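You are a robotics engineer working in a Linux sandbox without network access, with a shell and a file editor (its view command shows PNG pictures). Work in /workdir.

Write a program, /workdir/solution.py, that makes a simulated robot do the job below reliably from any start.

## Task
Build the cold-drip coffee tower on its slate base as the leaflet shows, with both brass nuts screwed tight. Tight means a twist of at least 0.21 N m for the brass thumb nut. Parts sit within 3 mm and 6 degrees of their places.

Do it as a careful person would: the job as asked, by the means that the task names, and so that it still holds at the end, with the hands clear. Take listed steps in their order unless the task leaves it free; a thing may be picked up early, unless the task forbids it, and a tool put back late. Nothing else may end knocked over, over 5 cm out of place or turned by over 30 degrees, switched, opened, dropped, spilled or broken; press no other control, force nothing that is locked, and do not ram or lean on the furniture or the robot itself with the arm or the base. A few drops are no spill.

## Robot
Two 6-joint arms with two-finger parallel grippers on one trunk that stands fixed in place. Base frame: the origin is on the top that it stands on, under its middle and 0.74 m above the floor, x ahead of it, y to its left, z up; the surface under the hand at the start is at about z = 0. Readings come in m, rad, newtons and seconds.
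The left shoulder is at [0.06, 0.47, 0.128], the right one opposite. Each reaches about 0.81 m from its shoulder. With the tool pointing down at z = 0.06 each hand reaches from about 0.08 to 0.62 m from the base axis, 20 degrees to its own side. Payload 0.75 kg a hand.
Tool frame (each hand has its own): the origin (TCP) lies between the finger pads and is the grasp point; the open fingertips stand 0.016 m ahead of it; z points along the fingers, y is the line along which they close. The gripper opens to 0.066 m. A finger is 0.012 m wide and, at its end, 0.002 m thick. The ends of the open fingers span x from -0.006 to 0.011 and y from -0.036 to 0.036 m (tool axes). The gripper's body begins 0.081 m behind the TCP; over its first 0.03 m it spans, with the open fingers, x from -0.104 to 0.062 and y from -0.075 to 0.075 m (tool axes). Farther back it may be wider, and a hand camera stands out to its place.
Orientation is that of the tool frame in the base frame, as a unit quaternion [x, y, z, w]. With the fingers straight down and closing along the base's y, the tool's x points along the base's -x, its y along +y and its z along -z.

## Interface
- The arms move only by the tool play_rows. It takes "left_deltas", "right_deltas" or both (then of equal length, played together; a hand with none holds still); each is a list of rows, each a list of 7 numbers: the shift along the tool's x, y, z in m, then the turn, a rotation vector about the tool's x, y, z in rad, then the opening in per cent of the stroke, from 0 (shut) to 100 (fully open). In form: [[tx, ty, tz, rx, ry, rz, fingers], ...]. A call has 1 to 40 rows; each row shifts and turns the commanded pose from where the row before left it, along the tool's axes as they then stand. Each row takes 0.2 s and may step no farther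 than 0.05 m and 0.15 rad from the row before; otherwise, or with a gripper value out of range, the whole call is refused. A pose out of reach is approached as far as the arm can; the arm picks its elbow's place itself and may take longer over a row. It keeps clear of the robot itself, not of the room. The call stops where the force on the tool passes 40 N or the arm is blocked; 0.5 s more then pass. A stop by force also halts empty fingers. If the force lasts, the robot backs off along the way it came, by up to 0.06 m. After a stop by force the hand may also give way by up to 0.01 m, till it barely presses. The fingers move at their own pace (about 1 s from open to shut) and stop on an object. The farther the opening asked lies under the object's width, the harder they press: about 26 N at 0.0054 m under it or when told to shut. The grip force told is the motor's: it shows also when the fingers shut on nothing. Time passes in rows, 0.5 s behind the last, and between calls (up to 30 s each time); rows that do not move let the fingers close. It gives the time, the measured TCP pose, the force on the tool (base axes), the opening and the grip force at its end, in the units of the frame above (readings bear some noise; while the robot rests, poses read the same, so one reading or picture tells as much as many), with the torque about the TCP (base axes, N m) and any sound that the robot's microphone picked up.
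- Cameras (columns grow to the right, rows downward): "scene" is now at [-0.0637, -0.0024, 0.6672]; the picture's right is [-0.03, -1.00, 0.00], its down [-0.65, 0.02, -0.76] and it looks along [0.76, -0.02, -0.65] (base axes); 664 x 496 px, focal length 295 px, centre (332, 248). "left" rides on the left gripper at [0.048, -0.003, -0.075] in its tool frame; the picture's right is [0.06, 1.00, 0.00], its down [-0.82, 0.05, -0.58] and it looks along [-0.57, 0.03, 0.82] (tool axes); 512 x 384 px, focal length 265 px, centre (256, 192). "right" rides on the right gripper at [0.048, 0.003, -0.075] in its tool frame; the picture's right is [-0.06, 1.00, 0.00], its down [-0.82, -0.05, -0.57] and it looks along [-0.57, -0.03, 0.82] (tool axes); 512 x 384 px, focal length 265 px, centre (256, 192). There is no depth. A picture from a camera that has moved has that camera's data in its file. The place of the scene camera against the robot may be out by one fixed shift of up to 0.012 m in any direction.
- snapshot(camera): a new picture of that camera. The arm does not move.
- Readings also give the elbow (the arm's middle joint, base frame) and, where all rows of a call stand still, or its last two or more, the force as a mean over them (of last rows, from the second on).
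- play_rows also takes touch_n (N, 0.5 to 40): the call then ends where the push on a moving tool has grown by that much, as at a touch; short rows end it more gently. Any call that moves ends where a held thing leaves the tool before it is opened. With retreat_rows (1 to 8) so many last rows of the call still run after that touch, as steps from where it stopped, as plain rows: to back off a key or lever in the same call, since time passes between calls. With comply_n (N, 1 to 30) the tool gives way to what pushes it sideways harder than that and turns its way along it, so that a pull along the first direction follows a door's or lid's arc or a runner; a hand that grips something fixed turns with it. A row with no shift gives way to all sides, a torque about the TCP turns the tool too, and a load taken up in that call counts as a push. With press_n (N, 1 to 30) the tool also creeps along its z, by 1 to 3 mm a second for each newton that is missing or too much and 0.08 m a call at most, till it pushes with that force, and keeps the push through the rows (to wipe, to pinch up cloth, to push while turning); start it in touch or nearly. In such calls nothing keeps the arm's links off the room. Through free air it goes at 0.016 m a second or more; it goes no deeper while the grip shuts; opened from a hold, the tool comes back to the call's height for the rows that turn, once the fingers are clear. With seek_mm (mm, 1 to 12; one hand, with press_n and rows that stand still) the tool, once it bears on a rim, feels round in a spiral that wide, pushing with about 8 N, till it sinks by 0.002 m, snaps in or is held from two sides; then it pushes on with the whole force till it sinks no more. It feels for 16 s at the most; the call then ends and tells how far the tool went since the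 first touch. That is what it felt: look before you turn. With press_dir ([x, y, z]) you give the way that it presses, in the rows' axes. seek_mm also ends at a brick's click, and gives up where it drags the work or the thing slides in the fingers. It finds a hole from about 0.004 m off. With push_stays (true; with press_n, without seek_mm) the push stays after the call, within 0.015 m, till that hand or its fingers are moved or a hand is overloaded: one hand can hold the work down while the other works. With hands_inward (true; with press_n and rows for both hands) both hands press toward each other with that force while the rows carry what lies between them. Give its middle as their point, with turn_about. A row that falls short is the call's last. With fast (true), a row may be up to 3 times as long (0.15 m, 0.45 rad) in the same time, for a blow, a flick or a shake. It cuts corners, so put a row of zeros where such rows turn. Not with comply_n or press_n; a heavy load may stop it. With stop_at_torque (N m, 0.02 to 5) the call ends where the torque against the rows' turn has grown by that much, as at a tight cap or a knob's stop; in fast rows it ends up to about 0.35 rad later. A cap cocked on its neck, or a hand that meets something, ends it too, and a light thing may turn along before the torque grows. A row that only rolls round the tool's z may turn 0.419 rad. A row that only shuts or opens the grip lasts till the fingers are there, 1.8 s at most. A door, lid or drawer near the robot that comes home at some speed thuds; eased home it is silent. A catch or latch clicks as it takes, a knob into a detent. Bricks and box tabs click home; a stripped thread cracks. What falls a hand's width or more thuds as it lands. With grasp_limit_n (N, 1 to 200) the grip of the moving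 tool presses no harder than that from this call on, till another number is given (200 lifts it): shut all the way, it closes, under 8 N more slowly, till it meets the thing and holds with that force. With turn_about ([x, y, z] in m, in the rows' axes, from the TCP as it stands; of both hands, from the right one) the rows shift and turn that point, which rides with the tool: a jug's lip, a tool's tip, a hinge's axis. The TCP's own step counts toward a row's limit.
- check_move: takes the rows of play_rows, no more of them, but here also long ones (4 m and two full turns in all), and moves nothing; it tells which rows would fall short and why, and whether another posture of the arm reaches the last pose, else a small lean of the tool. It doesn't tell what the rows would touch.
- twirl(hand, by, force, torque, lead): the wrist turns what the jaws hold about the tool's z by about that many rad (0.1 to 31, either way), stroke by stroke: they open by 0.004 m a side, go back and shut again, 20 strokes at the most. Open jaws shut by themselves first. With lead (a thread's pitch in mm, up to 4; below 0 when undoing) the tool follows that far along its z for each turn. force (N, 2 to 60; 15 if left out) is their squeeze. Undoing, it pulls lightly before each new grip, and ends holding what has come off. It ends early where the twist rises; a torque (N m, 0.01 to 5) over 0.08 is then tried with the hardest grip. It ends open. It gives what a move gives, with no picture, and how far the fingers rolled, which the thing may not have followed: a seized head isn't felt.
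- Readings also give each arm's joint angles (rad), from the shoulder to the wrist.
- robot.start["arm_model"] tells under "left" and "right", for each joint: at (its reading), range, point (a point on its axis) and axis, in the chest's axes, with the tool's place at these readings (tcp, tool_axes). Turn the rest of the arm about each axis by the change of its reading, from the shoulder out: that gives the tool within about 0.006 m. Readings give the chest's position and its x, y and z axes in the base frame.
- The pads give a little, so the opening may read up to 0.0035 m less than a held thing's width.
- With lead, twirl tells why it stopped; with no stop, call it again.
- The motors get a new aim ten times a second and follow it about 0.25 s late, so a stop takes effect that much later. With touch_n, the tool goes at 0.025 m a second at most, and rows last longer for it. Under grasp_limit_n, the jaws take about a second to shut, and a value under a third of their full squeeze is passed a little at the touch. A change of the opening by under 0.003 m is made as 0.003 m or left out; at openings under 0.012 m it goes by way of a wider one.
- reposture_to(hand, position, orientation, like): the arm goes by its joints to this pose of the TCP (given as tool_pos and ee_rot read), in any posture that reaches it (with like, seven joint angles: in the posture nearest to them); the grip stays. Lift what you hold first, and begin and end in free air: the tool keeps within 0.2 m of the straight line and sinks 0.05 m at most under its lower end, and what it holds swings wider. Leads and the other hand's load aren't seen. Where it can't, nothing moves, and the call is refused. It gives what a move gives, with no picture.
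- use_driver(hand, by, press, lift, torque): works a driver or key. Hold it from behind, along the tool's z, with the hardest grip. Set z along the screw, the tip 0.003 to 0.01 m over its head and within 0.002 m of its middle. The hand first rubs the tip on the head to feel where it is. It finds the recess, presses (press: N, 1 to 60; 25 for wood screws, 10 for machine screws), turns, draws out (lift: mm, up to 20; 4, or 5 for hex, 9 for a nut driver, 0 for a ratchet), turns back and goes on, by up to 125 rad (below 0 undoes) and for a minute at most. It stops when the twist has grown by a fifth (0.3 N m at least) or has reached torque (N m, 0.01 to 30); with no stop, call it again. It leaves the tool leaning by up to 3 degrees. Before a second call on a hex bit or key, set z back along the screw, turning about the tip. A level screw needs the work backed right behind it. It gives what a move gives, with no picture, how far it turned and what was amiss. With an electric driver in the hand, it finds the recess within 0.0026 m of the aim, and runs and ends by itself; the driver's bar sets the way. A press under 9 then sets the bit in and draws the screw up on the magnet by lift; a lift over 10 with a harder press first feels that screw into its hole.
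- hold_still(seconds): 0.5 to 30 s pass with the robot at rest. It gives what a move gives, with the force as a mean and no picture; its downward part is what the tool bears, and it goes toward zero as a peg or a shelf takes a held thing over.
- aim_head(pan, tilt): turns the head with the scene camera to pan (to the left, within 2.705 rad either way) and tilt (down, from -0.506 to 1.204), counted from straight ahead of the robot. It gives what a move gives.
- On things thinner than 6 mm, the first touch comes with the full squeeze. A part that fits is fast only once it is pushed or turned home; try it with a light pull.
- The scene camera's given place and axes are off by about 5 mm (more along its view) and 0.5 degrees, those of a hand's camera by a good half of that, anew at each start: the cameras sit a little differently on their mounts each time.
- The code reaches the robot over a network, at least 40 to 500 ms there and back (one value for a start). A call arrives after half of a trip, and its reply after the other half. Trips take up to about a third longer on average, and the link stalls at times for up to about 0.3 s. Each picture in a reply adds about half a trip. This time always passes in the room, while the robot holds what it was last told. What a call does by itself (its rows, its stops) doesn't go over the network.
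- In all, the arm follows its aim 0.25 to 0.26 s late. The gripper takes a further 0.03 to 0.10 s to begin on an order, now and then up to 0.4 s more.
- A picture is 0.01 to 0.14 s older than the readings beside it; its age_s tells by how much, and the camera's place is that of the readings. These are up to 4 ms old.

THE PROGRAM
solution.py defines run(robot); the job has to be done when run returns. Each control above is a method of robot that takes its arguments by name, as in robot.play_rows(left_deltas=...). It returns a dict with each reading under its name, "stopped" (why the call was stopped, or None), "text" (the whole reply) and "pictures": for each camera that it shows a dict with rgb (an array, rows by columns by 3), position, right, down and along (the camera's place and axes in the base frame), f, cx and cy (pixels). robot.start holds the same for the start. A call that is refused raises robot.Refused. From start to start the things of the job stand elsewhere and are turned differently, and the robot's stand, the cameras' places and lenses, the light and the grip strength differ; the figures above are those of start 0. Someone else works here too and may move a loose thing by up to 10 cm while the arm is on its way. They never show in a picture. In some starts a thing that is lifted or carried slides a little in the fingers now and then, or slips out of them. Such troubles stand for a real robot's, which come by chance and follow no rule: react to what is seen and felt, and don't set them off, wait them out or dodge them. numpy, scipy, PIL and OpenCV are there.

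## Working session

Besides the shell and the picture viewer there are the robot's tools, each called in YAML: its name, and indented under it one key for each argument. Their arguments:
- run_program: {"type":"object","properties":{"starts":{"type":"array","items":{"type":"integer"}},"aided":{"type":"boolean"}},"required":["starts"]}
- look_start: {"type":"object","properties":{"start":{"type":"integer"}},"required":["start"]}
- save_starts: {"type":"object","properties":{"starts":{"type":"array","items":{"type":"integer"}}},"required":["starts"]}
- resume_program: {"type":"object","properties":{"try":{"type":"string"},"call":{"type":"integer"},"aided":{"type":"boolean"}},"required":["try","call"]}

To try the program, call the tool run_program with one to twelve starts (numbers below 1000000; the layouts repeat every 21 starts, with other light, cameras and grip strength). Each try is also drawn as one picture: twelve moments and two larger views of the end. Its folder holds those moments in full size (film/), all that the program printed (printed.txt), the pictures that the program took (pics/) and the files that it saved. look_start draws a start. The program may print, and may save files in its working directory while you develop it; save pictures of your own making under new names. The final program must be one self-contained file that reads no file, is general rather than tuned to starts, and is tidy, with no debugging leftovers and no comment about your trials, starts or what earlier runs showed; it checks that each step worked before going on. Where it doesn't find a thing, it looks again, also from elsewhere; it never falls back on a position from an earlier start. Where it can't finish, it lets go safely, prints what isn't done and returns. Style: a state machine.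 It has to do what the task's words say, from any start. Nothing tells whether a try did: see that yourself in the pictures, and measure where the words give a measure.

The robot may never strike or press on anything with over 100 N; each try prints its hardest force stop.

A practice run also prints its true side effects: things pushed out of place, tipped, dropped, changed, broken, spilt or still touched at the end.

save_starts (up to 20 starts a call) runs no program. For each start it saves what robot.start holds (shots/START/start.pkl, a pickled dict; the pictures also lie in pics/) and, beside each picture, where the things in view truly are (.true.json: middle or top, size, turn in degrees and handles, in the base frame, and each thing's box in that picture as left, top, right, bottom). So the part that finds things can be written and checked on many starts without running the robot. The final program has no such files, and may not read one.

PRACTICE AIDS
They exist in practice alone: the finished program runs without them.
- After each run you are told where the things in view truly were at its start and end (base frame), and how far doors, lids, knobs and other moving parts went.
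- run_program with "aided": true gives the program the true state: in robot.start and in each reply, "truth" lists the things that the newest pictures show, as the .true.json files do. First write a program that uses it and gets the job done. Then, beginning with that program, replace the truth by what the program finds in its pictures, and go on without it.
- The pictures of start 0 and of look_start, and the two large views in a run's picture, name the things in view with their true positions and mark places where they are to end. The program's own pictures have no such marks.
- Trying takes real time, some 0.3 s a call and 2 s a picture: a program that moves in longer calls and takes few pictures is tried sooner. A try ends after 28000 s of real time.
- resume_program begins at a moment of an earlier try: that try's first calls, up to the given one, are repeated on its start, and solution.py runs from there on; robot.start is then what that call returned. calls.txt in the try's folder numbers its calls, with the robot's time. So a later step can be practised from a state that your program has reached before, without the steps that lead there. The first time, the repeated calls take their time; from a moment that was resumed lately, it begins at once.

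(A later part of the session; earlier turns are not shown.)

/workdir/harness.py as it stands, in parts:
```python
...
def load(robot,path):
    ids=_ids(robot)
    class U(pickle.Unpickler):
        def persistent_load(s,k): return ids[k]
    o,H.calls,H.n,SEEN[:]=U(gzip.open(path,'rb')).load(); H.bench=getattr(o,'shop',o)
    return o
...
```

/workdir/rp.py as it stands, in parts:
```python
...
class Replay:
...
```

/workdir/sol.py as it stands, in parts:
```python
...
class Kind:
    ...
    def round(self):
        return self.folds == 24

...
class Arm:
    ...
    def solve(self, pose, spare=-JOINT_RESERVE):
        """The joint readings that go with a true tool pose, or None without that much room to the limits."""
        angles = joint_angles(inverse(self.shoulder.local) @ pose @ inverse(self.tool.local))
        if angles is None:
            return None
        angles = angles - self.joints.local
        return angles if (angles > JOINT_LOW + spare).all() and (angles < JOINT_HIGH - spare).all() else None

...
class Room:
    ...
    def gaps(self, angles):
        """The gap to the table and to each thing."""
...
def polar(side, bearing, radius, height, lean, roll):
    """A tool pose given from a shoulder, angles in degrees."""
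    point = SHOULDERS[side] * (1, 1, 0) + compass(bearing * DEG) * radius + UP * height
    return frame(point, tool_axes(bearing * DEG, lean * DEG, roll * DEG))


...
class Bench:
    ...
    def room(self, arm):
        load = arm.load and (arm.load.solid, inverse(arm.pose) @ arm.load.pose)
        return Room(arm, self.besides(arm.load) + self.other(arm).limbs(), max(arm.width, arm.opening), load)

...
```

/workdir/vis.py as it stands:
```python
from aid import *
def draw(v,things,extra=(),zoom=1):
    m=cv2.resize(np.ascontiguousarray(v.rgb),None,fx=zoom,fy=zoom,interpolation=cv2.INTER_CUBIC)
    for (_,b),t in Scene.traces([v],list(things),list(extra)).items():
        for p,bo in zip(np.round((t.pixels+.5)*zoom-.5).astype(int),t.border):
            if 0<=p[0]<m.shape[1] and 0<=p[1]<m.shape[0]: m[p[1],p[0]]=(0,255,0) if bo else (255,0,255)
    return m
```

run_program:
  starts: [41,51,53,55,58,59,61,73,75,85]
  aided: true

```text
start 41: the program ran to its end; ended at 2746 s after 942 calls; force stops 0; side effects: none; picture: runs/057_start41/film.png
truly, at the start (base frame, m): slate tower base middle [0.526, 0.097, 0.013], turned -9.0 degrees; cherry post middle [0.51, -0.304, 0.026], turned 96.0 degrees; cherry post middle [0.505, -0.254, 0.026], turned 96.0 degrees; wide tower shelf middle [0.504, -0.184, 0.021], turned -174.0 degrees; narrow tower shelf middle [0.496, -0.104, 0.021], turned -174.0 degrees; amber glass carafe middle [0.213, 0.448, 0.032], turned -66.0 degrees; china funnel middle [0.44, 0.252, 0.024], turned 101.0 degrees; glass brewing beaker middle [0.264, 0.34, 0.027], turned 4.0 degrees; steel coffee sieve middle [0.422, 0.349, 0.029], turned 101.0 degrees; drip spreader middle [0.524, 0.268, 0.022], turned 101.0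 degrees; brass dripper middle [0.403, 0.445, 0.031], turned 101.0 degrees; blue water globe middle [0.305, 0.467, 0.042], turned -168.0 degrees; cherry globe stopper middle [0.487, 0.461, 0.022], turned 101.0 degrees; brass thumb nut middle [0.5, 0.52, 0.009], turned -151.0 degrees; brass thumb nut middle [0.5, 0.394, 0.017], turned 101.0 degrees; coffee tower leaflet middle [0.151, 0.051, 0.133], turned 100.0 degrees
truly, at the end (base frame, m): slate tower base middle [0.404, 0.032, 0.013], turned 15.0 degrees; cherry post middle [0.466, 0.049, 0.119], turned 14.0 degrees; cherry post middle [0.341, 0.016, 0.119], turned 12.0 degrees; wide tower shelf middle [0.403, 0.033, 0.132], turned -165.0 degrees; narrow tower shelf middle [0.404, 0.032, 0.211], turned -165.0 degrees; amber glass carafe middle [0.404, 0.033, 0.052], turned 7.0 degrees; china funnel middle [0.403, 0.033, 0.083], turned -24.0 degrees; glass brewing beaker middle [0.403, 0.033, 0.128], turned 146.0 degrees; steel coffee sieve middle [0.403, 0.034, 0.141], turned 120.0 degrees; drip spreader middle [0.403, 0.034, 0.166], turned 99.0 degrees; brass dripper middle [0.403, 0.033, 0.21], turned 126.0 degrees; blue water globe middle [0.403, 0.033, 0.254], turned -139.0 degrees; cherry globe stopper middle [0.403, 0.033, 0.294], turned 98.0 degrees; brass thumb nut middle [0.341, 0.016, 0.226], turned 179.0 degrees; small red t-shirt middle [0.578, -0.638, 0.039], its own corners (two of the hem, then the upper outer ends) [[0.622, -0.624, 0.007], [0.581, -0.625, 0.005], [0.519, -0.576, 0.005], [0.617, -0.735, 0.005]], the middle of its top edge [0.528, -0.662, 0.011], 20% lying open; wash tray middle [0.576, -0.645, 0.016], turned 101.0 degrees
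188 TAKE: the left arm fell short: out of reach
942 The tower is built.

start 51: the program ran to its end; ended at 2557 s after 946 calls; force stops 0; side effects: none; picture: runs/057_start51/film.png
truly, at the start (base frame, m): slate tower base middle [0.493, -0.021, 0.013], turned -162.0 degrees; cherry post middle [0.502, -0.411, 0.026], turned 86.0 degrees; cherry post middle [0.505, -0.361, 0.026], turned 86.0 degrees; wide tower shelf middle [0.516, -0.292, 0.021], turned 176.0 degrees; narrow tower shelf middle [0.521, -0.212, 0.021], turned 176.0 degrees; amber glass carafe middle [0.406, 0.165, 0.04], turned -115.0 degrees; china funnel middle [0.548, 0.191, 0.023], turned -175.0 degrees; glass brewing beaker middle [0.389, 0.286, 0.032], turned 97.0 degrees; steel coffee sieve middle [0.478, 0.297, 0.029], turned 97.0 degrees; drip spreader middle [0.628, 0.108, 0.013], turned 70.0 degrees; brass dripper middle [0.436, 0.43, 0.03], turned -88.0 degrees; blue water globe middle [0.377, 0.383, 0.043], turned 97.0 degrees; cherry globe stopper middle [0.512, 0.429, 0.021], turned -93.0 degrees; brass thumb nut middle [0.598, 0.239, 0.017], turned 21.0 degrees; brass thumb nut middle [0.443, 0.37, 0.017], turned 156.0 degrees; coffee tower leaflet middle [0.196, -0.018, 0.133], turned 95.0 degrees
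truly, at the end (base frame, m): slate tower base middle [0.429, -0.006, 0.013], turned -169.0 degrees; cherry post middle [0.365, -0.019, 0.119], turned 8.0 degrees; cherry post middle [0.492, 0.006, 0.119], turned 10.0 degrees; wide tower shelf middle [0.428, -0.006, 0.132], turned -169.0 degrees; narrow tower shelf middle [0.429, -0.006, 0.211], turned -169.0 degrees; amber glass carafe middle [0.429, -0.007, 0.052], turned -78.0 degrees; china funnel middle [0.428, -0.006, 0.083], turned 85.0 degrees; glass brewing beaker middle [0.428, -0.006, 0.128], turned 170.0 degrees; steel coffee sieve middle [0.427, -0.006, 0.141], turned 147.0 degrees; drip spreader middle [0.427, -0.005, 0.166], turned 58.0 degrees; brass dripper middle [0.428, -0.006, 0.21], turned -84.0 degrees; blue water globe middle [0.428, -0.006, 0.254], turned 121.0 degrees; cherry globe stopper middle [0.427, -0.007, 0.295], turned -110.0 degrees; brass thumb nut middle [0.365, -0.019, 0.226], turned 25.0 degrees; small red t-shirt middle [0.564, -0.699, 0.039], its own corners (two of the hem, then the upper outer ends) [[0.609, -0.688, 0.007], [0.567, -0.686, 0.005], [0.51, -0.632, 0.005], [0.596, -0.798, 0.005]], the middle of its top edge [0.513, -0.719, 0.011], 20% lying open; wash tray middle [0.561, -0.705, 0.016], turned 97.0 degrees
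946 The tower is built.

start 53: the program ran to its end; ended at 1991 s after 663 calls; force stops 0; side effects: cd nut0 on the floor; picture: runs/057_start53/film.png
truly, at the start (base frame, m): slate tower base middle [0.556, 0.135, 0.013], turned 163.0 degrees; cherry post middle [0.558, -0.316, 0.026], turned 107.0 degrees; cherry post middle [0.543, -0.269, 0.026], turned 107.0 degrees; wide tower shelf middle [0.53, -0.199, 0.021], turned -163.0 degrees; narrow tower shelf middle [0.507, -0.123, 0.021], turned -163.0 degrees; amber glass carafe middle [0.341, 0.237, 0.038], turned 128.0 degrees; china funnel middle [0.48, 0.29, 0.024], turned 100.0 degrees; glass brewing beaker middle [0.287, 0.335, 0.027], turned -79.0 degrees; steel coffee sieve middle [0.463, 0.386, 0.029], turned 100.0 degrees; drip spreader middle [0.564, 0.305, 0.022], turned 100.0 degrees; brass dripper middle [0.445, 0.483, 0.031], turned 100.0 degrees; blue water globe middle [0.326, 0.475, 0.042], turned 171.0 degrees; cherry globe stopper middle [0.529, 0.498, 0.022], turned 100.0 degrees; brass thumb nut middle [0.601, 0.454, 0.014], turned -81.0 degrees; brass thumb nut middle [0.396, 0.464, 0.017], turned 46.0 degrees; coffee tower leaflet middle [0.196, 0.044, 0.133], turned 96.0 degrees
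truly, at the end (base frame, m): slate tower base middle [0.432, 0.025, 0.013], turned -171.0 degrees; cherry post middle [0.368, 0.015, 0.119], turned 9.0 degrees; cherry post middle [0.496, 0.036, 0.119], turned 9.0 degrees; wide tower shelf middle [0.433, 0.025, 0.132], turned -171.0 degrees; narrow tower shelf middle [0.432, 0.025, 0.212], turned -171.0 degrees; amber glass carafe middle [0.433, 0.026, 0.052], turned -155.0 degrees; china funnel middle [0.433, 0.025, 0.083], turned -59.0 degrees; glass brewing beaker middle [0.433, 0.025, 0.128], turned -6.0 degrees; steel coffee sieve middle [0.433, 0.025, 0.141], turned 120.0 degrees; drip spreader middle [0.432, 0.024, 0.166], turned 89.0 degrees; brass dripper middle [0.438, 0.483, 0.031], turned 101.0 degrees; blue water globe middle [0.32, 0.472, 0.042], turned 172.0 degrees; cherry globe stopper middle [0.523, 0.5, 0.022], turned 101.0 degrees; brass thumb nut middle [0.39, 0.463, 0.017], turned 47.0 degrees; small red t-shirt middle [0.609, -0.602, 0.039], its own corners (two of the hem, then the upper outer ends) [[0.653, -0.588, 0.007], [0.612, -0.589, 0.005], [0.551, -0.539, 0.005], [0.647, -0.699, 0.005]], the middle of its top edge [0.559, -0.625, 0.011], 20% lying open; wash tray middle [0.606, -0.609, 0.016], turned 100.0 degrees
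474 TAKE: the jaws missed the nut
489 TAKE: the jaws missed the nut
495 TAKE: the nut is not where it was
569 SCREW: the jaws missed the nut
574 SCREW: the nut is not where it was
631 TAKE: the jaws missed the nut
647 TAKE: the jaws missed the nut
659 TAKE: the jaws missed the nut
663 Not done: the nut is not in place; the nut is not in place; the dripper is not in place; the globe i

start 55: the program ran to its end; ended at 438 s after 130 calls; force stops 0; side effects: none; picture: runs/057_start55/film.png
truly, at the start (base frame, m): slate tower base middle [0.575, 0.0, 0.013], turned 173.0 degrees; cherry post middle [0.55, -0.36, 0.026], turned 98.0 degrees; cherry post middle [0.543, -0.31, 0.026], turned 98.0 degrees; wide tower shelf middle [0.54, -0.24, 0.021], turned -172.0 degrees; narrow tower shelf middle [0.529, -0.161, 0.021], turned -172.0 degrees; amber glass carafe middle [0.426, 0.216, 0.04], turned -162.0 degrees; china funnel middle [0.527, 0.208, 0.024], turned 97.0 degrees; glass brewing beaker middle [0.426, 0.293, 0.032], turned 97.0 degrees; steel coffee sieve middle [0.515, 0.305, 0.029], turned 97.0 degrees; drip spreader middle [0.646, 0.234, 0.021], turned 89.0 degrees; brass dripper middle [0.502, 0.402, 0.031], turned 97.0 degrees; blue water globe middle [0.413, 0.391, 0.043], turned 97.0 degrees; cherry globe stopper middle [0.587, 0.413, 0.022], turned 97.0 degrees; brass thumb nut middle [0.649, 0.39, 0.009], turned 37.0 degrees; brass thumb nut middle [0.576, 0.326, 0.017], turned -43.0 degrees; coffee tower leaflet middle [0.239, -0.002, 0.133], turned 97.0 degrees
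truly, at the end (base frame, m): slate tower base middle [0.575, 0.0, 0.013], turned 173.0 degrees; cherry post middle [0.55, -0.36, 0.026], turned 98.0 degrees; cherry post middle [0.543, -0.31, 0.026], turned 98.0 degrees; wide tower shelf middle [0.54, -0.24, 0.021], turned -172.0 degrees; narrow tower shelf middle [0.529, -0.161, 0.021], turned -172.0 degrees; amber glass carafe middle [0.426, 0.216, 0.04], turned -162.0 degrees; china funnel middle [0.527, 0.208, 0.024], turned 97.0 degrees; glass brewing beaker middle [0.426, 0.293, 0.032], turned 97.0 degrees; steel coffee sieve middle [0.515, 0.305, 0.029], turned 97.0 degrees; drip spreader middle [0.646, 0.234, 0.021], turned 89.0 degrees; brass dripper middle [0.502, 0.402, 0.031], turned 97.0 degrees; blue water globe middle [0.413, 0.391, 0.043], turned 97.0 degrees; cherry globe stopper middle [0.587, 0.413, 0.022], turned 97.0 degrees; brass thumb nut middle [0.649, 0.39, 0.009], turned 37.0 degrees; brass thumb nut middle [0.576, 0.326, 0.017], turned -43.0 degrees; coffee tower leaflet middle [0.239, -0.002, 0.133], turned 97.0 degrees
10 SURVEY: there is no free way for the left arm
20 SURVEY: there is no free way for the left arm
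30 SURVEY: there is no free way for the left arm
40 SURVEY: there is no free way for the left arm
50 SURVEY: there is no free way for the left arm
60 SURVEY: there is no free way for the left arm
70 SURVEY: there is no free way for the left arm
80 SURVEY: there is no free way for the left arm
90 SURVEY: there is no free way for the left arm
100 SURVEY: there is no free way for the left arm
110 SURVEY: there is no free way for the left arm
120 SURVEY: there is no free way for the left arm
130 SURVEY: there is no free way for the left arm
aborted

start 58: the program ran to its end; ended at 2965 s after 1018 calls; force stops 0; side effects: none; picture: runs/057_start58/film.png
truly, at the start (base frame, m): slate tower base middle [0.534, -0.029, 0.013], turned -150.0 degrees; cherry post middle [0.543, -0.393, 0.026], turned 90.0 degrees; cherry post middle [0.543, -0.343, 0.026], turned 90.0 degrees; wide tower shelf middle [0.55, -0.273, 0.021], turned 180.0 degrees; narrow tower shelf middle [0.551, -0.193, 0.021], turned 180.0 degrees; amber glass carafe middle [0.455, 0.117, 0.04], turned 30.0 degrees; china funnel middle [0.55, 0.157, 0.024], turned 93.0 degrees; glass brewing beaker middle [0.386, 0.244, 0.023], turned -95.0 degrees; steel coffee sieve middle [0.467, 0.426, 0.02], turned 148.0 degrees; drip spreader middle [0.686, 0.153, 0.017], turned -131.0 degrees; brass dripper middle [0.579, 0.308, 0.025], turned -30.0 degrees; blue water globe middle [0.481, 0.329, 0.042], turned 179.0 degrees; cherry globe stopper middle [0.625, 0.357, 0.022], turned 93.0 degrees; brass thumb nut middle [0.681, 0.3, 0.01], turned 63.0 degrees; brass thumb nut middle [0.628, 0.289, 0.017], turned 93.0 degrees; coffee tower leaflet middle [0.238, -0.051, 0.133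], turned 87.0 degrees
truly, at the end (base frame, m): slate tower base middle [0.459, -0.004, 0.013], turned -155.0 degrees; cherry post middle [0.4, -0.031, 0.119], turned 22.0 degrees; cherry post middle [0.517, 0.023, 0.119], turned -66.0 degrees; wide tower shelf middle [0.458, -0.004, 0.132], turned -155.0 degrees; narrow tower shelf middle [0.459, -0.004, 0.212], turned -154.0 degrees; amber glass carafe middle [0.459, -0.004, 0.052], turned 65.0 degrees; china funnel middle [0.458, -0.004, 0.083], turned 115.0 degrees; glass brewing beaker middle [0.459, -0.004, 0.128], turned -91.0 degrees; steel coffee sieve middle [0.458, -0.004, 0.141], turned 175.0 degrees; drip spreader middle [0.458, -0.004, 0.166], turned 173.0 degrees; brass dripper middle [0.459, -0.004, 0.211], turned -140.0 degrees; blue water globe middle [0.458, -0.005, 0.255], turned 98.0 degrees; cherry globe stopper middle [0.459, -0.004, 0.295], turned 86.0 degrees; brass thumb nut middle [0.517, 0.023, 0.226], turned -27.0 degrees; brass thumb nut middle [0.4, -0.031, 0.226], turned 55.0 degrees; small red t-shirt middle [0.568, -0.744, 0.039], its own corners (two of the hem, then the upper outer ends) [[0.614, -0.736, 0.007], [0.573, -0.731, 0.005], [0.519, -0.674, 0.005], [0.594, -0.845, 0.005]], the middle of its top edge [0.516, -0.761, 0.011], 20% lying open
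1018 The tower is built.

start 59: the program ran to its end; ended at 3625 s after 1151 calls; force stops 0; side effects: none; picture: runs/057_start59/film.png
truly, at the start (base frame, m): slate tower base middle [0.565, 0.029, 0.013], turned -23.0 degrees; cherry post middle [0.521, -0.408, 0.026], turned 89.0 degrees; cherry post middle [0.521, -0.358, 0.026], turned 89.0 degrees; wide tower shelf middle [0.529, -0.288, 0.021], turned 179.0 degrees; narrow tower shelf middle [0.53, -0.208, 0.021], turned 179.0 degrees; amber glass carafe middle [0.222, 0.427, 0.032], turned 146.0 degrees; china funnel middle [0.51, 0.191, 0.024], turned 90.0 degrees; glass brewing beaker middle [0.42, 0.29, 0.032], turned 90.0 degrees; steel coffee sieve middle [0.556, 0.463, 0.02], turned -89.0 degrees; drip spreader middle [0.645, 0.184, 0.017], turned -2.0 degrees; brass dripper middle [0.546, 0.341, 0.025], turned 31.0 degrees; blue water globe middle [0.42, 0.388, 0.043], turned 90.0 degrees; cherry globe stopper middle [0.595, 0.387, 0.022], turned 90.0 degrees; brass thumb nut middle [0.473, 0.459, 0.009], turned 78.0 degrees; brass thumb nut middle [0.595, 0.319, 0.017], turned 90.0 degrees; coffee tower leaflet middle [0.203, -0.096, 0.133], turned 84.0 degrees
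truly, at the end (base frame, m): slate tower base middle [0.439, -0.019, 0.013], turned 5.0 degrees; cherry post middle [0.503, -0.013, 0.119], turned 4.0 degrees; cherry post middle [0.374, -0.025, 0.119], turned 3.0 degrees; wide tower shelf middle [0.438, -0.019, 0.132], turned -175.0 degrees; narrow tower shelf middle [0.438, -0.019, 0.212], turned -175.0 degrees; amber glass carafe middle [0.439, -0.019, 0.052], turned -161.0 degrees; china funnel middle [0.439, -0.019, 0.083], turned -37.0 degrees; glass brewing beaker middle [0.438, -0.019, 0.128], turned -25.0 degrees; steel coffee sieve middle [0.438, -0.02, 0.141], turned -99.0 degrees; drip spreader middle [0.437, -0.02, 0.166], turned -57.0 degrees; brass dripper middle [0.438, -0.02, 0.211], turned 81.0 degrees; blue water globe middle [0.438, -0.019, 0.254], turned 118.0 degrees; cherry globe stopper middle [0.437, -0.019, 0.294], turned 90.0 degrees; brass thumb nut middle [0.503, -0.013, 0.226], turned 93.0 degrees; brass thumb nut middle [0.374, -0.025, 0.226], turned 36.0 degrees; small red t-shirt middle [0.475, -0.709, 0.039], its own corners (two of the hem, then the upper outer ends) [[0.521, -0.703, 0.007], [0.48, -0.697, 0.005], [0.429, -0.637, 0.005], [0.495, -0.811, 0.005]], the middle of its top edge [0.422, -0.723, 0.011], 20% lying open
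335 TAKE: the beaker has slipped out of the hand
1064 TAKE: there is no free way for the left arm
1151 The tower is built.

start 61: the program ran to its end; ended at 3380 s after 1049 calls; force stops 0; side effects: none; picture: runs/057_start61/film.png
truly, at the start (base frame, m): slate tower base middle [0.485, -0.042, 0.013], turned 161.0 degrees; cherry post middle [0.504, -0.423, 0.026], turned 108.0 degrees; cherry post middle [0.488, -0.375, 0.026], turned 108.0 degrees; wide tower shelf middle [0.473, -0.306, 0.021], turned -162.0 degrees; narrow tower shelf middle [0.448, -0.23, 0.021], turned -162.0 degrees; amber glass carafe middle [0.397, 0.122, 0.04], turned -77.0 degrees; china funnel middle [0.492, 0.149, 0.024], turned 92.0 degrees; glass brewing beaker middle [0.399, 0.244, 0.032], turned 92.0 degrees; steel coffee sieve middle [0.489, 0.247, 0.029], turned 92.0 degrees; drip spreader middle [0.609, 0.102, 0.018], turned -123.0 degrees; brass dripper middle [0.505, 0.313, 0.03], turned -80.0 degrees; blue water globe middle [0.396, 0.342, 0.043], turned 92.0 degrees; cherry globe stopper middle [0.571, 0.347, 0.022], turned 92.0 degrees; brass thumb nut middle [0.509, 0.418, 0.009], turned 34.0 degrees; brass thumb nut middle [0.573, 0.28, 0.017], turned 92.0 degrees; coffee tower leaflet middle [0.184, -0.022, 0.133], turned 92.0 degrees
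truly, at the end (base frame, m): slate tower base middle [0.423, -0.047, 0.013], turned 178.0 degrees; cherry post middle [0.487, -0.049, 0.119], turned -3.0 degrees; cherry post middle [0.358, -0.044, 0.119], turned -4.0 degrees; wide tower shelf middle [0.423, -0.047, 0.132], turned 178.0 degrees; narrow tower shelf middle [0.423, -0.046, 0.212], turned 178.0 degrees; amber glass carafe middle [0.422, -0.047, 0.052], turned -48.0 degrees; china funnel middle [0.423, -0.047, 0.083], turned -42.0 degrees; glass brewing beaker middle [0.423, -0.047, 0.128], turned -63.0 degrees; steel coffee sieve middle [0.422, -0.048, 0.141], turned 106.0 degrees; drip spreader middle [0.422, -0.048, 0.166], turned -157.0 degrees; brass dripper middle [0.423, -0.046, 0.21], turned -75.0 degrees; blue water globe middle [0.422, -0.046, 0.254], turned 110.0 degrees; cherry globe stopper middle [0.422, -0.046, 0.295], turned 69.0 degrees; brass thumb nut middle [0.358, -0.044, 0.226], turned 14.0 degrees; small red t-shirt middle [0.49, -0.752, 0.039], its own corners (two of the hem, then the upper outer ends) [[0.536, -0.745, 0.007], [0.494, -0.74, 0.005], [0.442, -0.682, 0.005], [0.513, -0.853, 0.005]], the middle of its top edge [0.437, -0.768, 0.011], 20% lying open; wash tray middle [0.486, -0.759, 0.016], turned 92.0 degrees
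474 TAKE: the narrow shelf has slipped out of the hand
1049 The tower is built.

start 73: the program ran to its end; ended at 2368 s after 858 calls; force stops 0; side effects: none; picture: runs/057_start73/film.png
truly, at the start (base frame, m): slate tower base middle [0.496, 0.002, 0.013], turned 76.0 degrees; cherry post middle [0.563, -0.433, 0.026], turned 103.0 degrees; cherry post middle [0.552, -0.384, 0.026], turned 103.0 degrees; wide tower shelf middle [0.543, -0.315, 0.021], turned -167.0 degrees; narrow tower shelf middle [0.526, -0.237, 0.021], turned -167.0 degrees; amber glass carafe middle [0.349, 0.262, 0.036], turned 108.0 degrees; china funnel middle [0.646, 0.077, 0.015], turned 135.0 degrees; glass brewing beaker middle [0.268, 0.37, 0.023], turned 27.0 degrees; steel coffee sieve middle [0.506, 0.277, 0.029], turned 95.0 degrees; drip spreader middle [0.6, 0.187, 0.022], turned 95.0 degrees; brass dripper middle [0.525, 0.352, 0.03], turned 1.0 degrees; blue water globe middle [0.459, 0.341, 0.042], turned 1.0 degrees; cherry globe stopper middle [0.582, 0.382, 0.022], turned 95.0 degrees; brass thumb nut middle [0.579, 0.457, 0.009], turned -110.0 degrees; brass thumb nut middle [0.588, 0.314, 0.017], turned 95.0 degrees; coffee tower leaflet middle [0.217, -0.039, 0.133], turned 94.0 degrees
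truly, at the end (base frame, m): slate tower base middle [0.468, -0.014, 0.013], turned 65.0 degrees; cherry post middle [0.441, -0.073, 0.119], turned -27.0 degrees; cherry post middle [0.495, 0.045, 0.119], turned -26.0 degrees; wide tower shelf middle [0.467, -0.014, 0.132], turned -115.0 degrees; narrow tower shelf middle [0.468, -0.015, 0.211], turned -114.0 degrees; amber glass carafe middle [0.467, -0.014, 0.052], turned -14.0 degrees; china funnel middle [0.468, -0.014, 0.083], turned 160.0 degrees; glass brewing beaker middle [0.468, -0.014, 0.128], turned -107.0 degrees; steel coffee sieve middle [0.468, -0.014, 0.141], turned 19.0 degrees; drip spreader middle [0.467, -0.015, 0.166], turned 55.0 degrees; brass dripper middle [0.468, -0.015, 0.21], turned 55.0 degrees; blue water globe middle [0.468, -0.014, 0.254], turned 33.0 degrees; cherry globe stopper middle [0.468, -0.015, 0.295], turned 79.0 degrees; brass thumb nut middle [0.494, 0.045, 0.226], turned -125.0 degrees; brass thumb nut middle [0.441, -0.073, 0.226], turned 111.0 degrees; small red t-shirt middle [0.567, -0.721, 0.039], its own corners (two of the hem, then the upper outer ends) [[0.613, -0.711, 0.007], [0.571, -0.708, 0.005], [0.515, -0.653, 0.005], [0.597, -0.82, 0.005]], the middle of its top edge [0.516, -0.74, 0.011], 20% lying open
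858 The tower is built.

start 75: the program ran to its end; ended at 2481 s after 594 calls; force stops 0; side effects: none; picture: runs/057_start75/film.png
truly, at the start (base frame, m): slate tower base middle [0.501, 0.051, 0.013], turned -66.0 degrees; cherry post middle [0.45, -0.327, 0.026], turned 89.0 degrees; cherry post middle [0.452, -0.277, 0.026], turned 89.0 degrees; wide tower shelf middle [0.46, -0.207, 0.021], turned 179.0 degrees; narrow tower shelf middle [0.462, -0.127, 0.021], turned 179.0 degrees; amber glass carafe middle [0.4, 0.281, 0.04], turned -166.0 degrees; china funnel middle [0.516, 0.232, 0.024], turned 90.0 degrees; glass brewing beaker middle [0.242, 0.466, 0.023], turned -176.0 degrees; steel coffee sieve middle [0.656, 0.467, 0.024], turned -56.0 degrees; drip spreader middle [0.641, 0.037, 0.013], turned -179.0 degrees; brass dripper middle [0.504, 0.524, 0.022], turned 22.0 degrees; blue water globe middle [0.426, 0.428, 0.043], turned 90.0 degrees; brass thumb nut middle [0.58, 0.313, 0.017], turned 4.0 degrees; brass thumb nut middle [0.558, 0.358, 0.017], turned 93.0 degrees; coffee tower leaflet middle [0.196, 0.07, 0.133], turned 88.0 degrees; tower frame board middle [0.46, -0.222, 0.008], turned 89.0 degrees
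truly, at the end (base frame, m): slate tower base middle [0.449, 0.041, 0.013], turned -91.0 degrees; cherry post middle [0.448, -0.024, 0.119], turned -1.0 degrees; cherry post middle [0.45, 0.106, 0.119], turned -1.0 degrees; wide tower shelf middle [0.449, 0.042, 0.132], turned -91.0 degrees; narrow tower shelf middle [0.462, -0.127, 0.021], turned 179.0 degrees; amber glass carafe middle [0.449, 0.041, 0.052], turned 127.0 degrees; china funnel middle [0.449, 0.041, 0.083], turned 70.0 degrees; glass brewing beaker middle [0.449, 0.041, 0.128], turned 58.0 degrees; steel coffee sieve middle [0.45, 0.041, 0.141], turned -101.0 degrees; drip spreader middle [0.641, 0.037, 0.013], turned -179.0 degrees; brass dripper middle [0.504, 0.524, 0.022], turned 22.0 degrees; blue water globe middle [0.426, 0.428, 0.043], turned 90.0 degrees; cherry globe stopper middle [0.575, 0.462, 0.021], turned 170.0 degrees; brass thumb nut middle [0.58, 0.313, 0.017], turned 4.0 degrees; brass thumb nut middle [0.558, 0.358, 0.017], turned 93.0 degrees; small red t-shirt middle [0.49, -0.672, 0.037], its own corners (two of the hem, then the upper outer ends) [[0.534, -0.663, 0.007], [0.492, -0.656, 0.005], [0.441, -0.597, 0.005], [0.508, -0.771, 0.005]], the middle of its top edge [0.434, -0.683, 0.011], 21% lying open
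594 Not done: the sieve is not in place; the spreader is not in place; the narrow shelf is not in place;

start 85: the program ran to its end; ended at 2912 s after 1030 calls; force stops 0; side effects: none; picture: runs/057_start85/film.png
truly, at the start (base frame, m): slate tower base middle [0.509, -0.001, 0.013], turned -63.0 degrees; cherry post middle [0.541, -0.436, 0.026], turned 104.0 degrees; cherry post middle [0.529, -0.387, 0.026], turned 104.0 degrees; wide tower shelf middle [0.519, -0.317, 0.021], turned -166.0 degrees; narrow tower shelf middle [0.499, -0.24, 0.021], turned -166.0 degrees; amber glass carafe middle [0.413, 0.163, 0.04], turned -106.0 degrees; china funnel middle [0.66, -0.005, 0.015], turned 147.0 degrees; glass brewing beaker middle [0.437, 0.266, 0.032], turned 92.0 degrees; steel coffee sieve middle [0.527, 0.269, 0.029], turned 92.0 degrees; drip spreader middle [0.616, 0.174, 0.022], turned 92.0 degrees; brass dripper middle [0.524, 0.367, 0.031], turned 92.0 degrees; blue water globe middle [0.432, 0.39, 0.042], turned -73.0 degrees; cherry globe stopper middle [0.609, 0.37, 0.022], turned 92.0 degrees; brass thumb nut middle [0.613, 0.242, 0.017], turned 92.0 degrees; brass thumb nut middle [0.6, 0.292, 0.017], turned 55.0 degrees; coffee tower leaflet middle [0.217, -0.026, 0.133], turned 92.0 degrees
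truly, at the end (base frame, m): slate tower base middle [0.439, -0.022, 0.013], turned -111.0 degrees; cherry post middle [0.416, -0.083, 0.119], turned -23.0 degrees; cherry post middle [0.462, 0.038, 0.119], turned -22.0 degrees; wide tower shelf middle [0.439, -0.023, 0.132], turned -111.0 degrees; narrow tower shelf middle [0.44, -0.023, 0.212], turned -111.0 degrees; amber glass carafe middle [0.439, -0.023, 0.052], turned 180.0 degrees; china funnel middle [0.439, -0.023, 0.083], turned -74.0 degrees; glass brewing beaker middle [0.439, -0.023, 0.128], turned 22.0 degrees; steel coffee sieve middle [0.438, -0.023, 0.141], turned 23.0 degrees; drip spreader middle [0.438, -0.023, 0.166], turned 47.0 degrees; brass dripper middle [0.439, -0.023, 0.211], turned -20.0 degrees; blue water globe middle [0.438, -0.022, 0.254], turned -168.0 degrees; cherry globe stopper middle [0.438, -0.023, 0.294], turned 85.0 degrees; brass thumb nut middle [0.416, -0.083, 0.226], turned 98.0 degrees; brass thumb nut middle [0.462, 0.038, 0.226], turned 56.0 degrees; small red t-shirt middle [0.529, -0.73, 0.039], its own corners (two of the hem, then the upper outer ends) [[0.574, -0.723, 0.007], [0.533, -0.718, 0.005], [0.48, -0.659, 0.005], [0.552, -0.831, 0.005]], the middle of its top edge [0.476, -0.746, 0.011], 20% lying open
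244 TAKE: a straight move leaves the arm's reach
1030 The tower is built.
```

```bash
cd /workdir
cat lg.sh; ./lg.sh 057 55 0 12 "xx" 150; echo; grep -E "=====|LOSE|near|found|ACCEPT|WAY|examined" runs/057_start75/log.txt | sed -n '/ACCEPT beaker/,$p' | cut -c1-150 | head -60
```

```text
#!/bin/bash
# lg.sh RUN START FROM TO [exclude-regex] [width]
awk -v a=$3 -v b=$4 '$1>=a && $1<=b' runs/$(printf %03d $1)_start$2/log.txt | grep -Ev "${5:-xxxx}" | sed 's/  */ /g' | cut -c1-${6:-170}

 431 ACCEPT beaker tilt 0.6 err [-1.1  0.1 -0.3] ttilt 0 miss [-1.   0.4 -0.2] true miss [0. 1. 0.]
 431 ===== PLAN sieve pic 134 t 1632 cpu 589
 438 found 0.33 sieve tilt 9.1 err [ -290.1 -1020.9    -2. ] ttilt 18 4
 443 examined 0.22 sieve tilt 171.5 err [ -283.5 -1030.7     0.5] ttilt 18
 443 found 0.33 sieve tilt 9.1 err [ -290.1 -1020.9    -2. ] ttilt 18 4
 447 examined 0.20 sieve tilt 95.8 err [ -279.6 -1037.6     1.2] ttilt 18
 455 found 0.31 sieve tilt 34.1 err [ -278.2 -1040.6     2.3] ttilt 18 4
 461 examined 0.25 sieve tilt 130.8 err [ -277.4 -1038.1     8.9] ttilt 18
 461 found 0.33 sieve tilt 118.2 err [  52.3 -487.4    5.4] ttilt 18 4
 467 examined 0.30 sieve tilt 116.9 err [  52.  -506.4    7.6] ttilt 18
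 477 found 0.32 sieve tilt 18.3 err [  -71.1 -1033.6    -2.3] ttilt 18 4
 481 examined 0.18 sieve tilt 113.9 err [  -77.9 -1012.2     7.5] ttilt 18
 481 found 0.33 sieve tilt 24.3 err [ -261.8 -1043.7     0.3] ttilt 18 4
 485 examined 0.26 sieve tilt 29.7 err [ -274.3 -1036.4     3.2] ttilt 18
 494 found 0.43 sieve tilt 98.9 err [-366.9  189.2    5. ] ttilt 18 4
 498 examined 0.20 sieve tilt 67.8 err [-377.7  204.7    0.2] ttilt 18
 498 found 0.43 sieve tilt 98.9 err [-366.8  189.2    5. ] ttilt 18 4
 502 examined 0.22 sieve tilt 69.6 err [-383.8  211.     0.4] ttilt 18
 509 found 0.34 sieve tilt 141.1 err [-317.6  168.9    6. ] ttilt 18 4
 513 examined 0.16 sieve tilt 140.6 err [-329.6  183.     6.3] ttilt 18
 513 found 0.35 sieve tilt 13.3 err [ -291.3 -1016.5     0.7] ttilt 18 4
 518 examined 0.20 sieve tilt 172.8 err [ -283.2 -1030.      1.5] ttilt 18
 526 found 0.33 sieve tilt 43.3 err [-474.1  141.3    0.5] ttilt 18 4
 531 examined 0.14 sieve tilt 92.7 err [-483.5  163.3    4.1] ttilt 18
 531 found 0.34 sieve tilt 5.3 err [ -290.6 -1023.9    -4.9] ttilt 18 4
 536 examined 0.23 sieve tilt 140.7 err [ -277.  -1038.4    11.1] ttilt 18
 543 found 0.29 sieve tilt 46.6 err [ -329.3 -1040.2     2.3] ttilt 18 4
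 543 found 0.32 sieve tilt 26.0 err [  -51.6 -1036.6     7.1] ttilt 18 4
 547 examined 0.20 sieve tilt 9.2 err [  -69.5 -1033.6    -2.2] ttilt 18
 547 ===== PLAN sieve pic 188 t 2299 cpu 973
 556 found 0.46 sieve tilt 14.8 err [0.8 1.5 0.5] ttilt 18 4
 560 examined 0.36 sieve tilt 9.9 err [ 1.7  1.3 -1.3] ttilt 18
 560 found 0.46 sieve tilt 14.8 err [0.8 1.5 0.5] ttilt 18 4
 564 examined 0.53 sieve tilt 15.5 err [ 0.5  1.  -0.5] ttilt 18
 564 ===== PLAN sieve pic 196 t 2394 cpu 1024
 564 ===== TAKE sieve pic 196 t 2394 cpu 1025
 564 WAY sieve tilt 15.5 err [ 0.5  1.  -0.5] ttilt 18 left 2.3  0.7 b  54 l 38 r1 q3 1.21 q4  0.76 q5 0.97 Seat
 574 ===== PUT sieve pic 199 t 2424 cpu 1025
 592 ===== FINISH sieve pic 203 t 2467 cpu 1028awk: fatal: cannot open file `runs/047_start55/log.txt' for reading: No such file or directory
```

```bash
cd /workdir; ./lg.sh 57 55 0 12 "xx" 150; echo; grep -E "=====|found|examined" runs/057_start75/log.txt | sed -n '1,/SITE/p' | sed 's/  */ /g' | cut -c1-100 | head -70
```

```text
 0 ===== SURVEY post pic 0 t 0 cpu 0
 2 sweep leaflet 0.79
 6 sweep leaflet 0.79
 6 sweep base 0.80
 6 sweep frame board 0.74
 6 sweep glassware board 0.60
 8 fit 3 sup 0.65 len 2690 | 0.86 base tilt 0.0 err [ 11.3 -10.6 0.2] ttilt 0
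 8 fit 3 sup 0.50 len 2759 | 0.59 base tilt 0.0 err [ 11.3 -10.6 0.2] ttilt 0
 8 fit 3 sup 0.65 len 2691 | 0.86 base tilt 0.0 err [ 11.3 -10.6 0.2] ttilt 0
 8 fit 3 sup 0.65 len 2689 | 0.86 base tilt 0.0 err [ 11.3 -10.6 0.2] ttilt 0
 8 fit 3 sup 0.65 len 2689 | 0.86 base tilt 0.0 err [ 11.3 -10.6 0.2] ttilt 0
 8 fit 3 sup 0.22 len 3237 | 0.13 base tilt 0.0 err [ 11.3 -10.6 0.2] ttilt 0
 8 fit 3 sup 0.39 len 2659 | 0.21 base tilt 0.0 err [ 11.3 -10.6 0.2] ttilt 0
 8 fit 3 sup 0.65 len 2691 | 0.86 base tilt 0.0 err [ 11.3 -10.6 0.2] ttilt 0
 8 fit 3 sup 0.50 len 2758 | 0.58 base tilt 0.0 err [ 11.3 -10.6 0.2] ttilt 0
 8 fit 3 sup 0.85 len 179 | 0.85 leaflet tilt 0.0 err [ 10.1 -11.6 -0.5] ttilt 0
 10 fit 4 sup 0.93 len 552
 10 fit 4 sup 0.83 len 1598 | 0.81 base tilt 0.0 err [ 11.3 -10.6 0.2] ttilt 0
 10 fit 4 sup 0.94 len 187 | 0.94 leaflet tilt 0.0 err [ 10.3 -13.7 -0.5] ttilt 0
 10 PRINT SURVEY: there is no free way for the left arm
 10 ===== RECOVER post pic 4 t 40 cpu 10
 11 grip 76.0 -> 66.0 force 0.0
 12 grip 76.0 -> 66.0 force 0.0
 12 ===== SURVEY post pic 4 t 42 cpu 10

 0 ===== SURVEY post pic 0 t 0 cpu 0
 27 found 0.71 narrow shelf tilt 0.2 err [ 0.2 -0.7 0.7] ttilt 0 11
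 27 found 0.67 wide shelf tilt 0.1 err [ 0.3 -0.6 0.6] ttilt 0 11
 27 found 0.67 funnel tilt 0.9 err [0.1 0.2 1.5] ttilt 0 11
 27 found 0.66 beaker tilt 1.4 err [0.3 1. 0.8] ttilt 0 11
 27 found 0.63 carafe tilt 0.8 err [-0.1 -0. 0.1] ttilt 0 11
 27 found 0.63 post tilt 90.0 err [-1.3 -0.6 1.2] ttilt 90 11
 27 found 0.60 globe tilt 2.3 err [-0.3 0.5 2. ] ttilt 0 11
 27 found 0.65 stopper tilt 3.8 err [-0.2 1.5 1. ] ttilt 2 11
 27 found 0.57 post tilt 90.0 err [-0.2 -0.7 1.2] ttilt 90 11
 27 found 0.53 dripper tilt 178.2 err [0. 1.1 0.6] ttilt 180 11
 27 found 0.55 spreader tilt 1.0 err [-0.3 0.1 -0.8] ttilt 0 11
 27 found 0.42 sieve tilt 15.7 err [ 0.1 1.6 -0.1] ttilt 17 11
 27 found 0.52 nut tilt 4.9 err [ 0. 0.7 -0.1] ttilt 0 11
 27 found 0.51 nut tilt 8.7 err [-0.2 1. 0. ] ttilt 0 11
 32 examined 0.57 dripper tilt 179.6 err [-0.6 1.1 0.3] ttilt 180
 36 examined 0.60 nut tilt 3.7 err [0.1 0.3 0.2] ttilt 0
 40 examined 0.36 sieve tilt 21.3 err [ 0.7 -0.4 -0. ] ttilt 17
 40 found 0.42 sieve tilt 16.0 err [-0.5 1.5 0.5] ttilt 17 11
 44 examined 0.40 sieve tilt 18.9 err [ 0.4 -0.2 0.4] ttilt 17
 54 found 0.31 sieve tilt 8.5 err [ -289.8 -1019.6 -2. ] ttilt 17 4
 58 examined 0.23 sieve tilt 76.5 err [ -292.3 -1041.7 -3.3] ttilt 17
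 58 found 0.33 sieve tilt 53.8 err [ -286.8 -1121.4 2.2] ttilt 17 4
 62 examined 0.21 sieve tilt 130.0 err [ -276.5 -1123.6 7.5] ttilt 17
 70 found 0.36 sieve tilt 134.4 err [-352. 176.3 5.9] ttilt 17 4
 74 examined 0.25 sieve tilt 79.7 err [-333.6 179.1 1.1] ttilt 17
 74 found 0.36 sieve tilt 134.4 err [-352. 176.3 5.9] ttilt 17 4
 78 examined 0.17 sieve tilt 120.4 err [-335.7 180.7 12.3] ttilt 17
 86 found 0.35 sieve tilt 4.6 err [-150.7 -238.2 5.9] ttilt 17 4
 91 examined 0.34 sieve tilt 10.1 err [-136.8 -234.6 -5.9] ttilt 17
 91 found 0.47 sieve tilt 33.5 err [-432.5 -22.9 45.9] ttilt 17 4
 95 examined 0.25 sieve tilt 26.0 err [-412.4 -6.9 6.3] ttilt 17
 103 found 0.33 sieve tilt 19.8 err [-228. 175.6 0.9] ttilt 17 4
 107 examined 0.18 sieve tilt 120.0 err [-218. 191.4 6.5] ttilt 17
 107 found 0.36 sieve tilt 89.1 err [-180.1 -250.9 41.7] ttilt 17 4
 111 examined 0.26 sieve tilt 55.4 err [-159. -238.8 15.6] ttilt 17
 119 found 0.26 sieve tilt 2.2 err [-154.1 -228.5 -0.7] ttilt 17 4
 119 found 0.35 sieve tilt 13.2 err [ -291.6 -1016.3 0.7] ttilt 17 4
 124 examined 0.20 sieve tilt 157.6 err [ -285.5 -1033.5 3. ] ttilt 17
 132 found 0.29 sieve tilt 41.0 err [ -68.8 -1031.8 3.8] ttilt 17 4
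 132 found 0.46 sieve tilt 33.2 err [-433.2 -23. 45.8] ttilt 17 4
 136 examined 0.28 sieve tilt 24.5 err [-413.9 -7.1 5.9] ttilt 17
 145 found 0.32 sieve tilt 17.2 err [ -291.9 -1022.2 -0.7] ttilt 17 4
 149 examined 0.21 sieve tilt 78.5 err [ -272.7 -1028.6 -3.1] ttilt 17
 149 found 0.43 sieve tilt 32.0 err [-433.6 -22.9 45.6] ttilt 17 4
 154 examined 0.23 sieve tilt 17.3 err [-415.4 -5.6 2.9] ttilt 17
 154 ===== SITE post pic 72 t 831 cpu 466
```

```bash
cd /workdir && export OMP_NUM_THREADS=1 && cat > u1.py <<'E'
from rp import *
os.chdir('/tmp/rp')
j=load(Replay(57,55),'/workdir/runs/057_start55/st/j10.pkl'); b=j.shop
np.set_printoptions(precision=2)
print(JOINT_LOW,JOINT_HIGH,JOINT_RESERVE)
for arm in b.arms:
  print(arm.joints.local/DEG)
  for p in SURVEY[arm.side]:
    g=arm.solve(polar(arm.side,*p),-1); print(p,g,arm.solve(polar(arm.side,*p)) is not None,b.room(arm).gaps(g).min().round(3))
E
python3 u1.py; ./lg.sh 57 53 462 500 "len 1?[0-9][0-9][0-9]$" 150
```

```text
[-1.75 -1.3   0.42 -2.9   0.22 -3.  ] [1.75 1.19 2.85 2.9  2.16 3.  ] [0.1  0.03 0.1  0.12 0.04 0.05]
[-1.34  0.09  0.03  6.86 -0.06  1.55]
(-25, 0.5, 0.29, 40, 160) [-0.36 -0.01  1.53 -0.16  0.92  2.83] True 0.268
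(-40, 0.56, 0.29, 55, 160) [-0.64  0.06  1.57 -0.18  0.55  2.84] True 0.136
(-10, 0.26, 0.29, 55, 160) [ 0.09 -0.94  2.34 -0.4   0.81  3.1 ] False 0.199
(10, 0.34, 0.29, 10, 90) [ 0.28 -0.17  1.56 -0.14  1.58  1.62] True 0.266
(10, 0.26, 0.29, 10, 90) [ 0.3  -0.42  1.79 -0.14  1.6   1.65] True 0.253
(-10, 0.26, 0.29, -10, 0) [-0.07 -0.23  1.62 -0.11  1.92  0.05] True 0.264
[0. 0. 0. 0. 0. 0.]
(25, 0.46, 0.29, 40, -160) [ 0.44 -0.09  1.63  0.    0.91 -2.79] True 0.267
(0, 0.42, 0.29, 10, -90) [ 0.    0.11  1.23 -0.    1.62 -1.57] True 0.267
(-10, 0.26, 0.29, 10, -90) [-0.17 -0.42  1.79  0.    1.6  -1.57] True 0.253
(30, 0.34, 0.31, 0, 0) [ 0.52 -0.03  1.33 -0.    1.84  0.  ] True 0.268
 464 audit 109 nut 0.28
 464 fit 109 sup 0.42 len 225 | 0.42 nut tilt 12.9 err [ 3.9 -0. -2.8] ttilt 90
 466 fit 110 sup 0.39 len 272 | 0.39 nut tilt 12.5 err [ 3.9 -0.2 -3.4] ttilt 90
 468 nudge miss [-0.4 1.5 -0.5 0.1 0.1 0.1] z 34.0 F [-2.9 -0.4 -2.6] lead [ 3.3 -9.3 -4.8 1.4 1.2 0.1]
 469 nudge miss [ 0. 1.3 -0.2 0.1 -0.1 0.1] z 33.6 F [-6. -0.7 0.2] lead [ 3.1 6.2 1.9 1.9 -1.4 0.8]
 471 nudge miss [-1.9 -1. -2.2 0. -0. -0.1] z 23.6 F [ 3.6 0.8 -2.7] lead [ -1.9 -10. 1.1 -1.1 0.8 3.3]
 472 nudge miss [ 0.9 -0.7 1.8 0.1 -0.5 -0. ] z 19.6 F [ 5.7 1.5 -2.1] lead [-2.5 -8.6 1.6 0.2 1.9 0.8]
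 473 nudge miss [ 0.2 -0.4 0.9 0.1 -0.4 -0.1] z 20.5 F [-2.7 -0.6 -3.6] lead [ -1.5 -10.8 -5.1 -1.7 1.4 2.7]
 474 grip 0.0 -> 17.8 force 33.0
 474 PRINT TAKE: the jaws missed the nut
 474 ===== RECOVER nut pic 110 t 1350 cpu 259
 475 grip 27.8 -> 27.8 force 0.1
 478 grip 55.9 -> 55.9 force 0.1
 478 ===== PLAN nut pic 110 t 1358 cpu 259
 478 ===== TAKE nut pic 110 t 1358 cpu 264
 478 WAY nut tilt 12.5 err [ 3.9 -0.2 -3.4] ttilt 90 left 4.5 1.7 b 55 l 44 r0 q3 1.54 q4 1.00 q5 0.90 Seat
 480 audit 111 stopper 0.56 nut 0.29
 480 fit 111 sup 0.62 len 225 | 0.62 nut tilt 11.4 err [ 3.8 1.5 -3. ] ttilt 90
 482 fit 112 sup 0.59 len 285 | 0.59 nut tilt 11.9 err [ 4. 1.7 -3.1] ttilt 90
 485 nudge miss [ 0.3 -0.8 1.2 -0. -0.1 -0.2] z 23.0 F [ 5.3 -0.4 -4. ] lead [ -2.6 -11.1 0.6 -1.5 4.7 3.6]
 486 nudge miss [-0.3 -1.3 -0.9 -0.3 -0.2 -0.4] z 25.1 F [-2.2 1.3 -4.1] lead [ -3. -11.4 -1.6 1.5 -2.7 -3. ]
 487 nudge miss [-0.5 -0.9 -1. -0.2 0.1 -0.6] z 25.2 F [ 6.2 -1.9 -1.3] lead [ -1.9 -10.8 6.5 -1.7 -4.1 4.5]
 488 nudge miss [ 0.1 -0.1 0.2 -0.4 -0.2 -0. ] z 24.0 F [ 7.9 -2.3 -2.3] lead [ -0.8 -11.1 4.1 -2.2 -1.5 -1.6]
 489 grip 0.0 -> 17.8 force 33.1
 489 PRINT TAKE: the jaws missed the nut
 489 ===== RECOVER nut pic 112 t 1389 cpu 265
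 490 grip 27.8 -> 27.8 force 0.0
 493 grip 65.9 -> 65.9 force 0.1
 493 ===== PLAN nut pic 112 t 1397 cpu 265
 493 ===== TAKE nut pic 112 t 1397 cpu 270
 493 WAY nut tilt 11.9 err [ 4. 1.7 -3.1] ttilt 90 left 3.6 1.6 b -81 l 30 r0 q3 1.19 q4 -0.52 q5 1.20 Seat
 495 fit 113 sup 0.71 len 2522 | 0.79 base tilt 0.0 err [ 0.2 -0.3 0.2] ttilt 0
 495 LOSE nut tilt 12.0 err [ 5. 3.8 -3.1] ttilt 90
 495 audit 113 stopper 0.64 nut 0.23
 495 PRINT TAKE: the nut is not where it was
 495 ===== RECOVER nut pic 113 t 1410 cpu 271
 496 grip 75.9 -> 65.9 force 0.0
 497 grip 75.9 -> 65.9 force 0.0
 497 ===== SEARCH nut pic 113 t 1413 cpu 271
```

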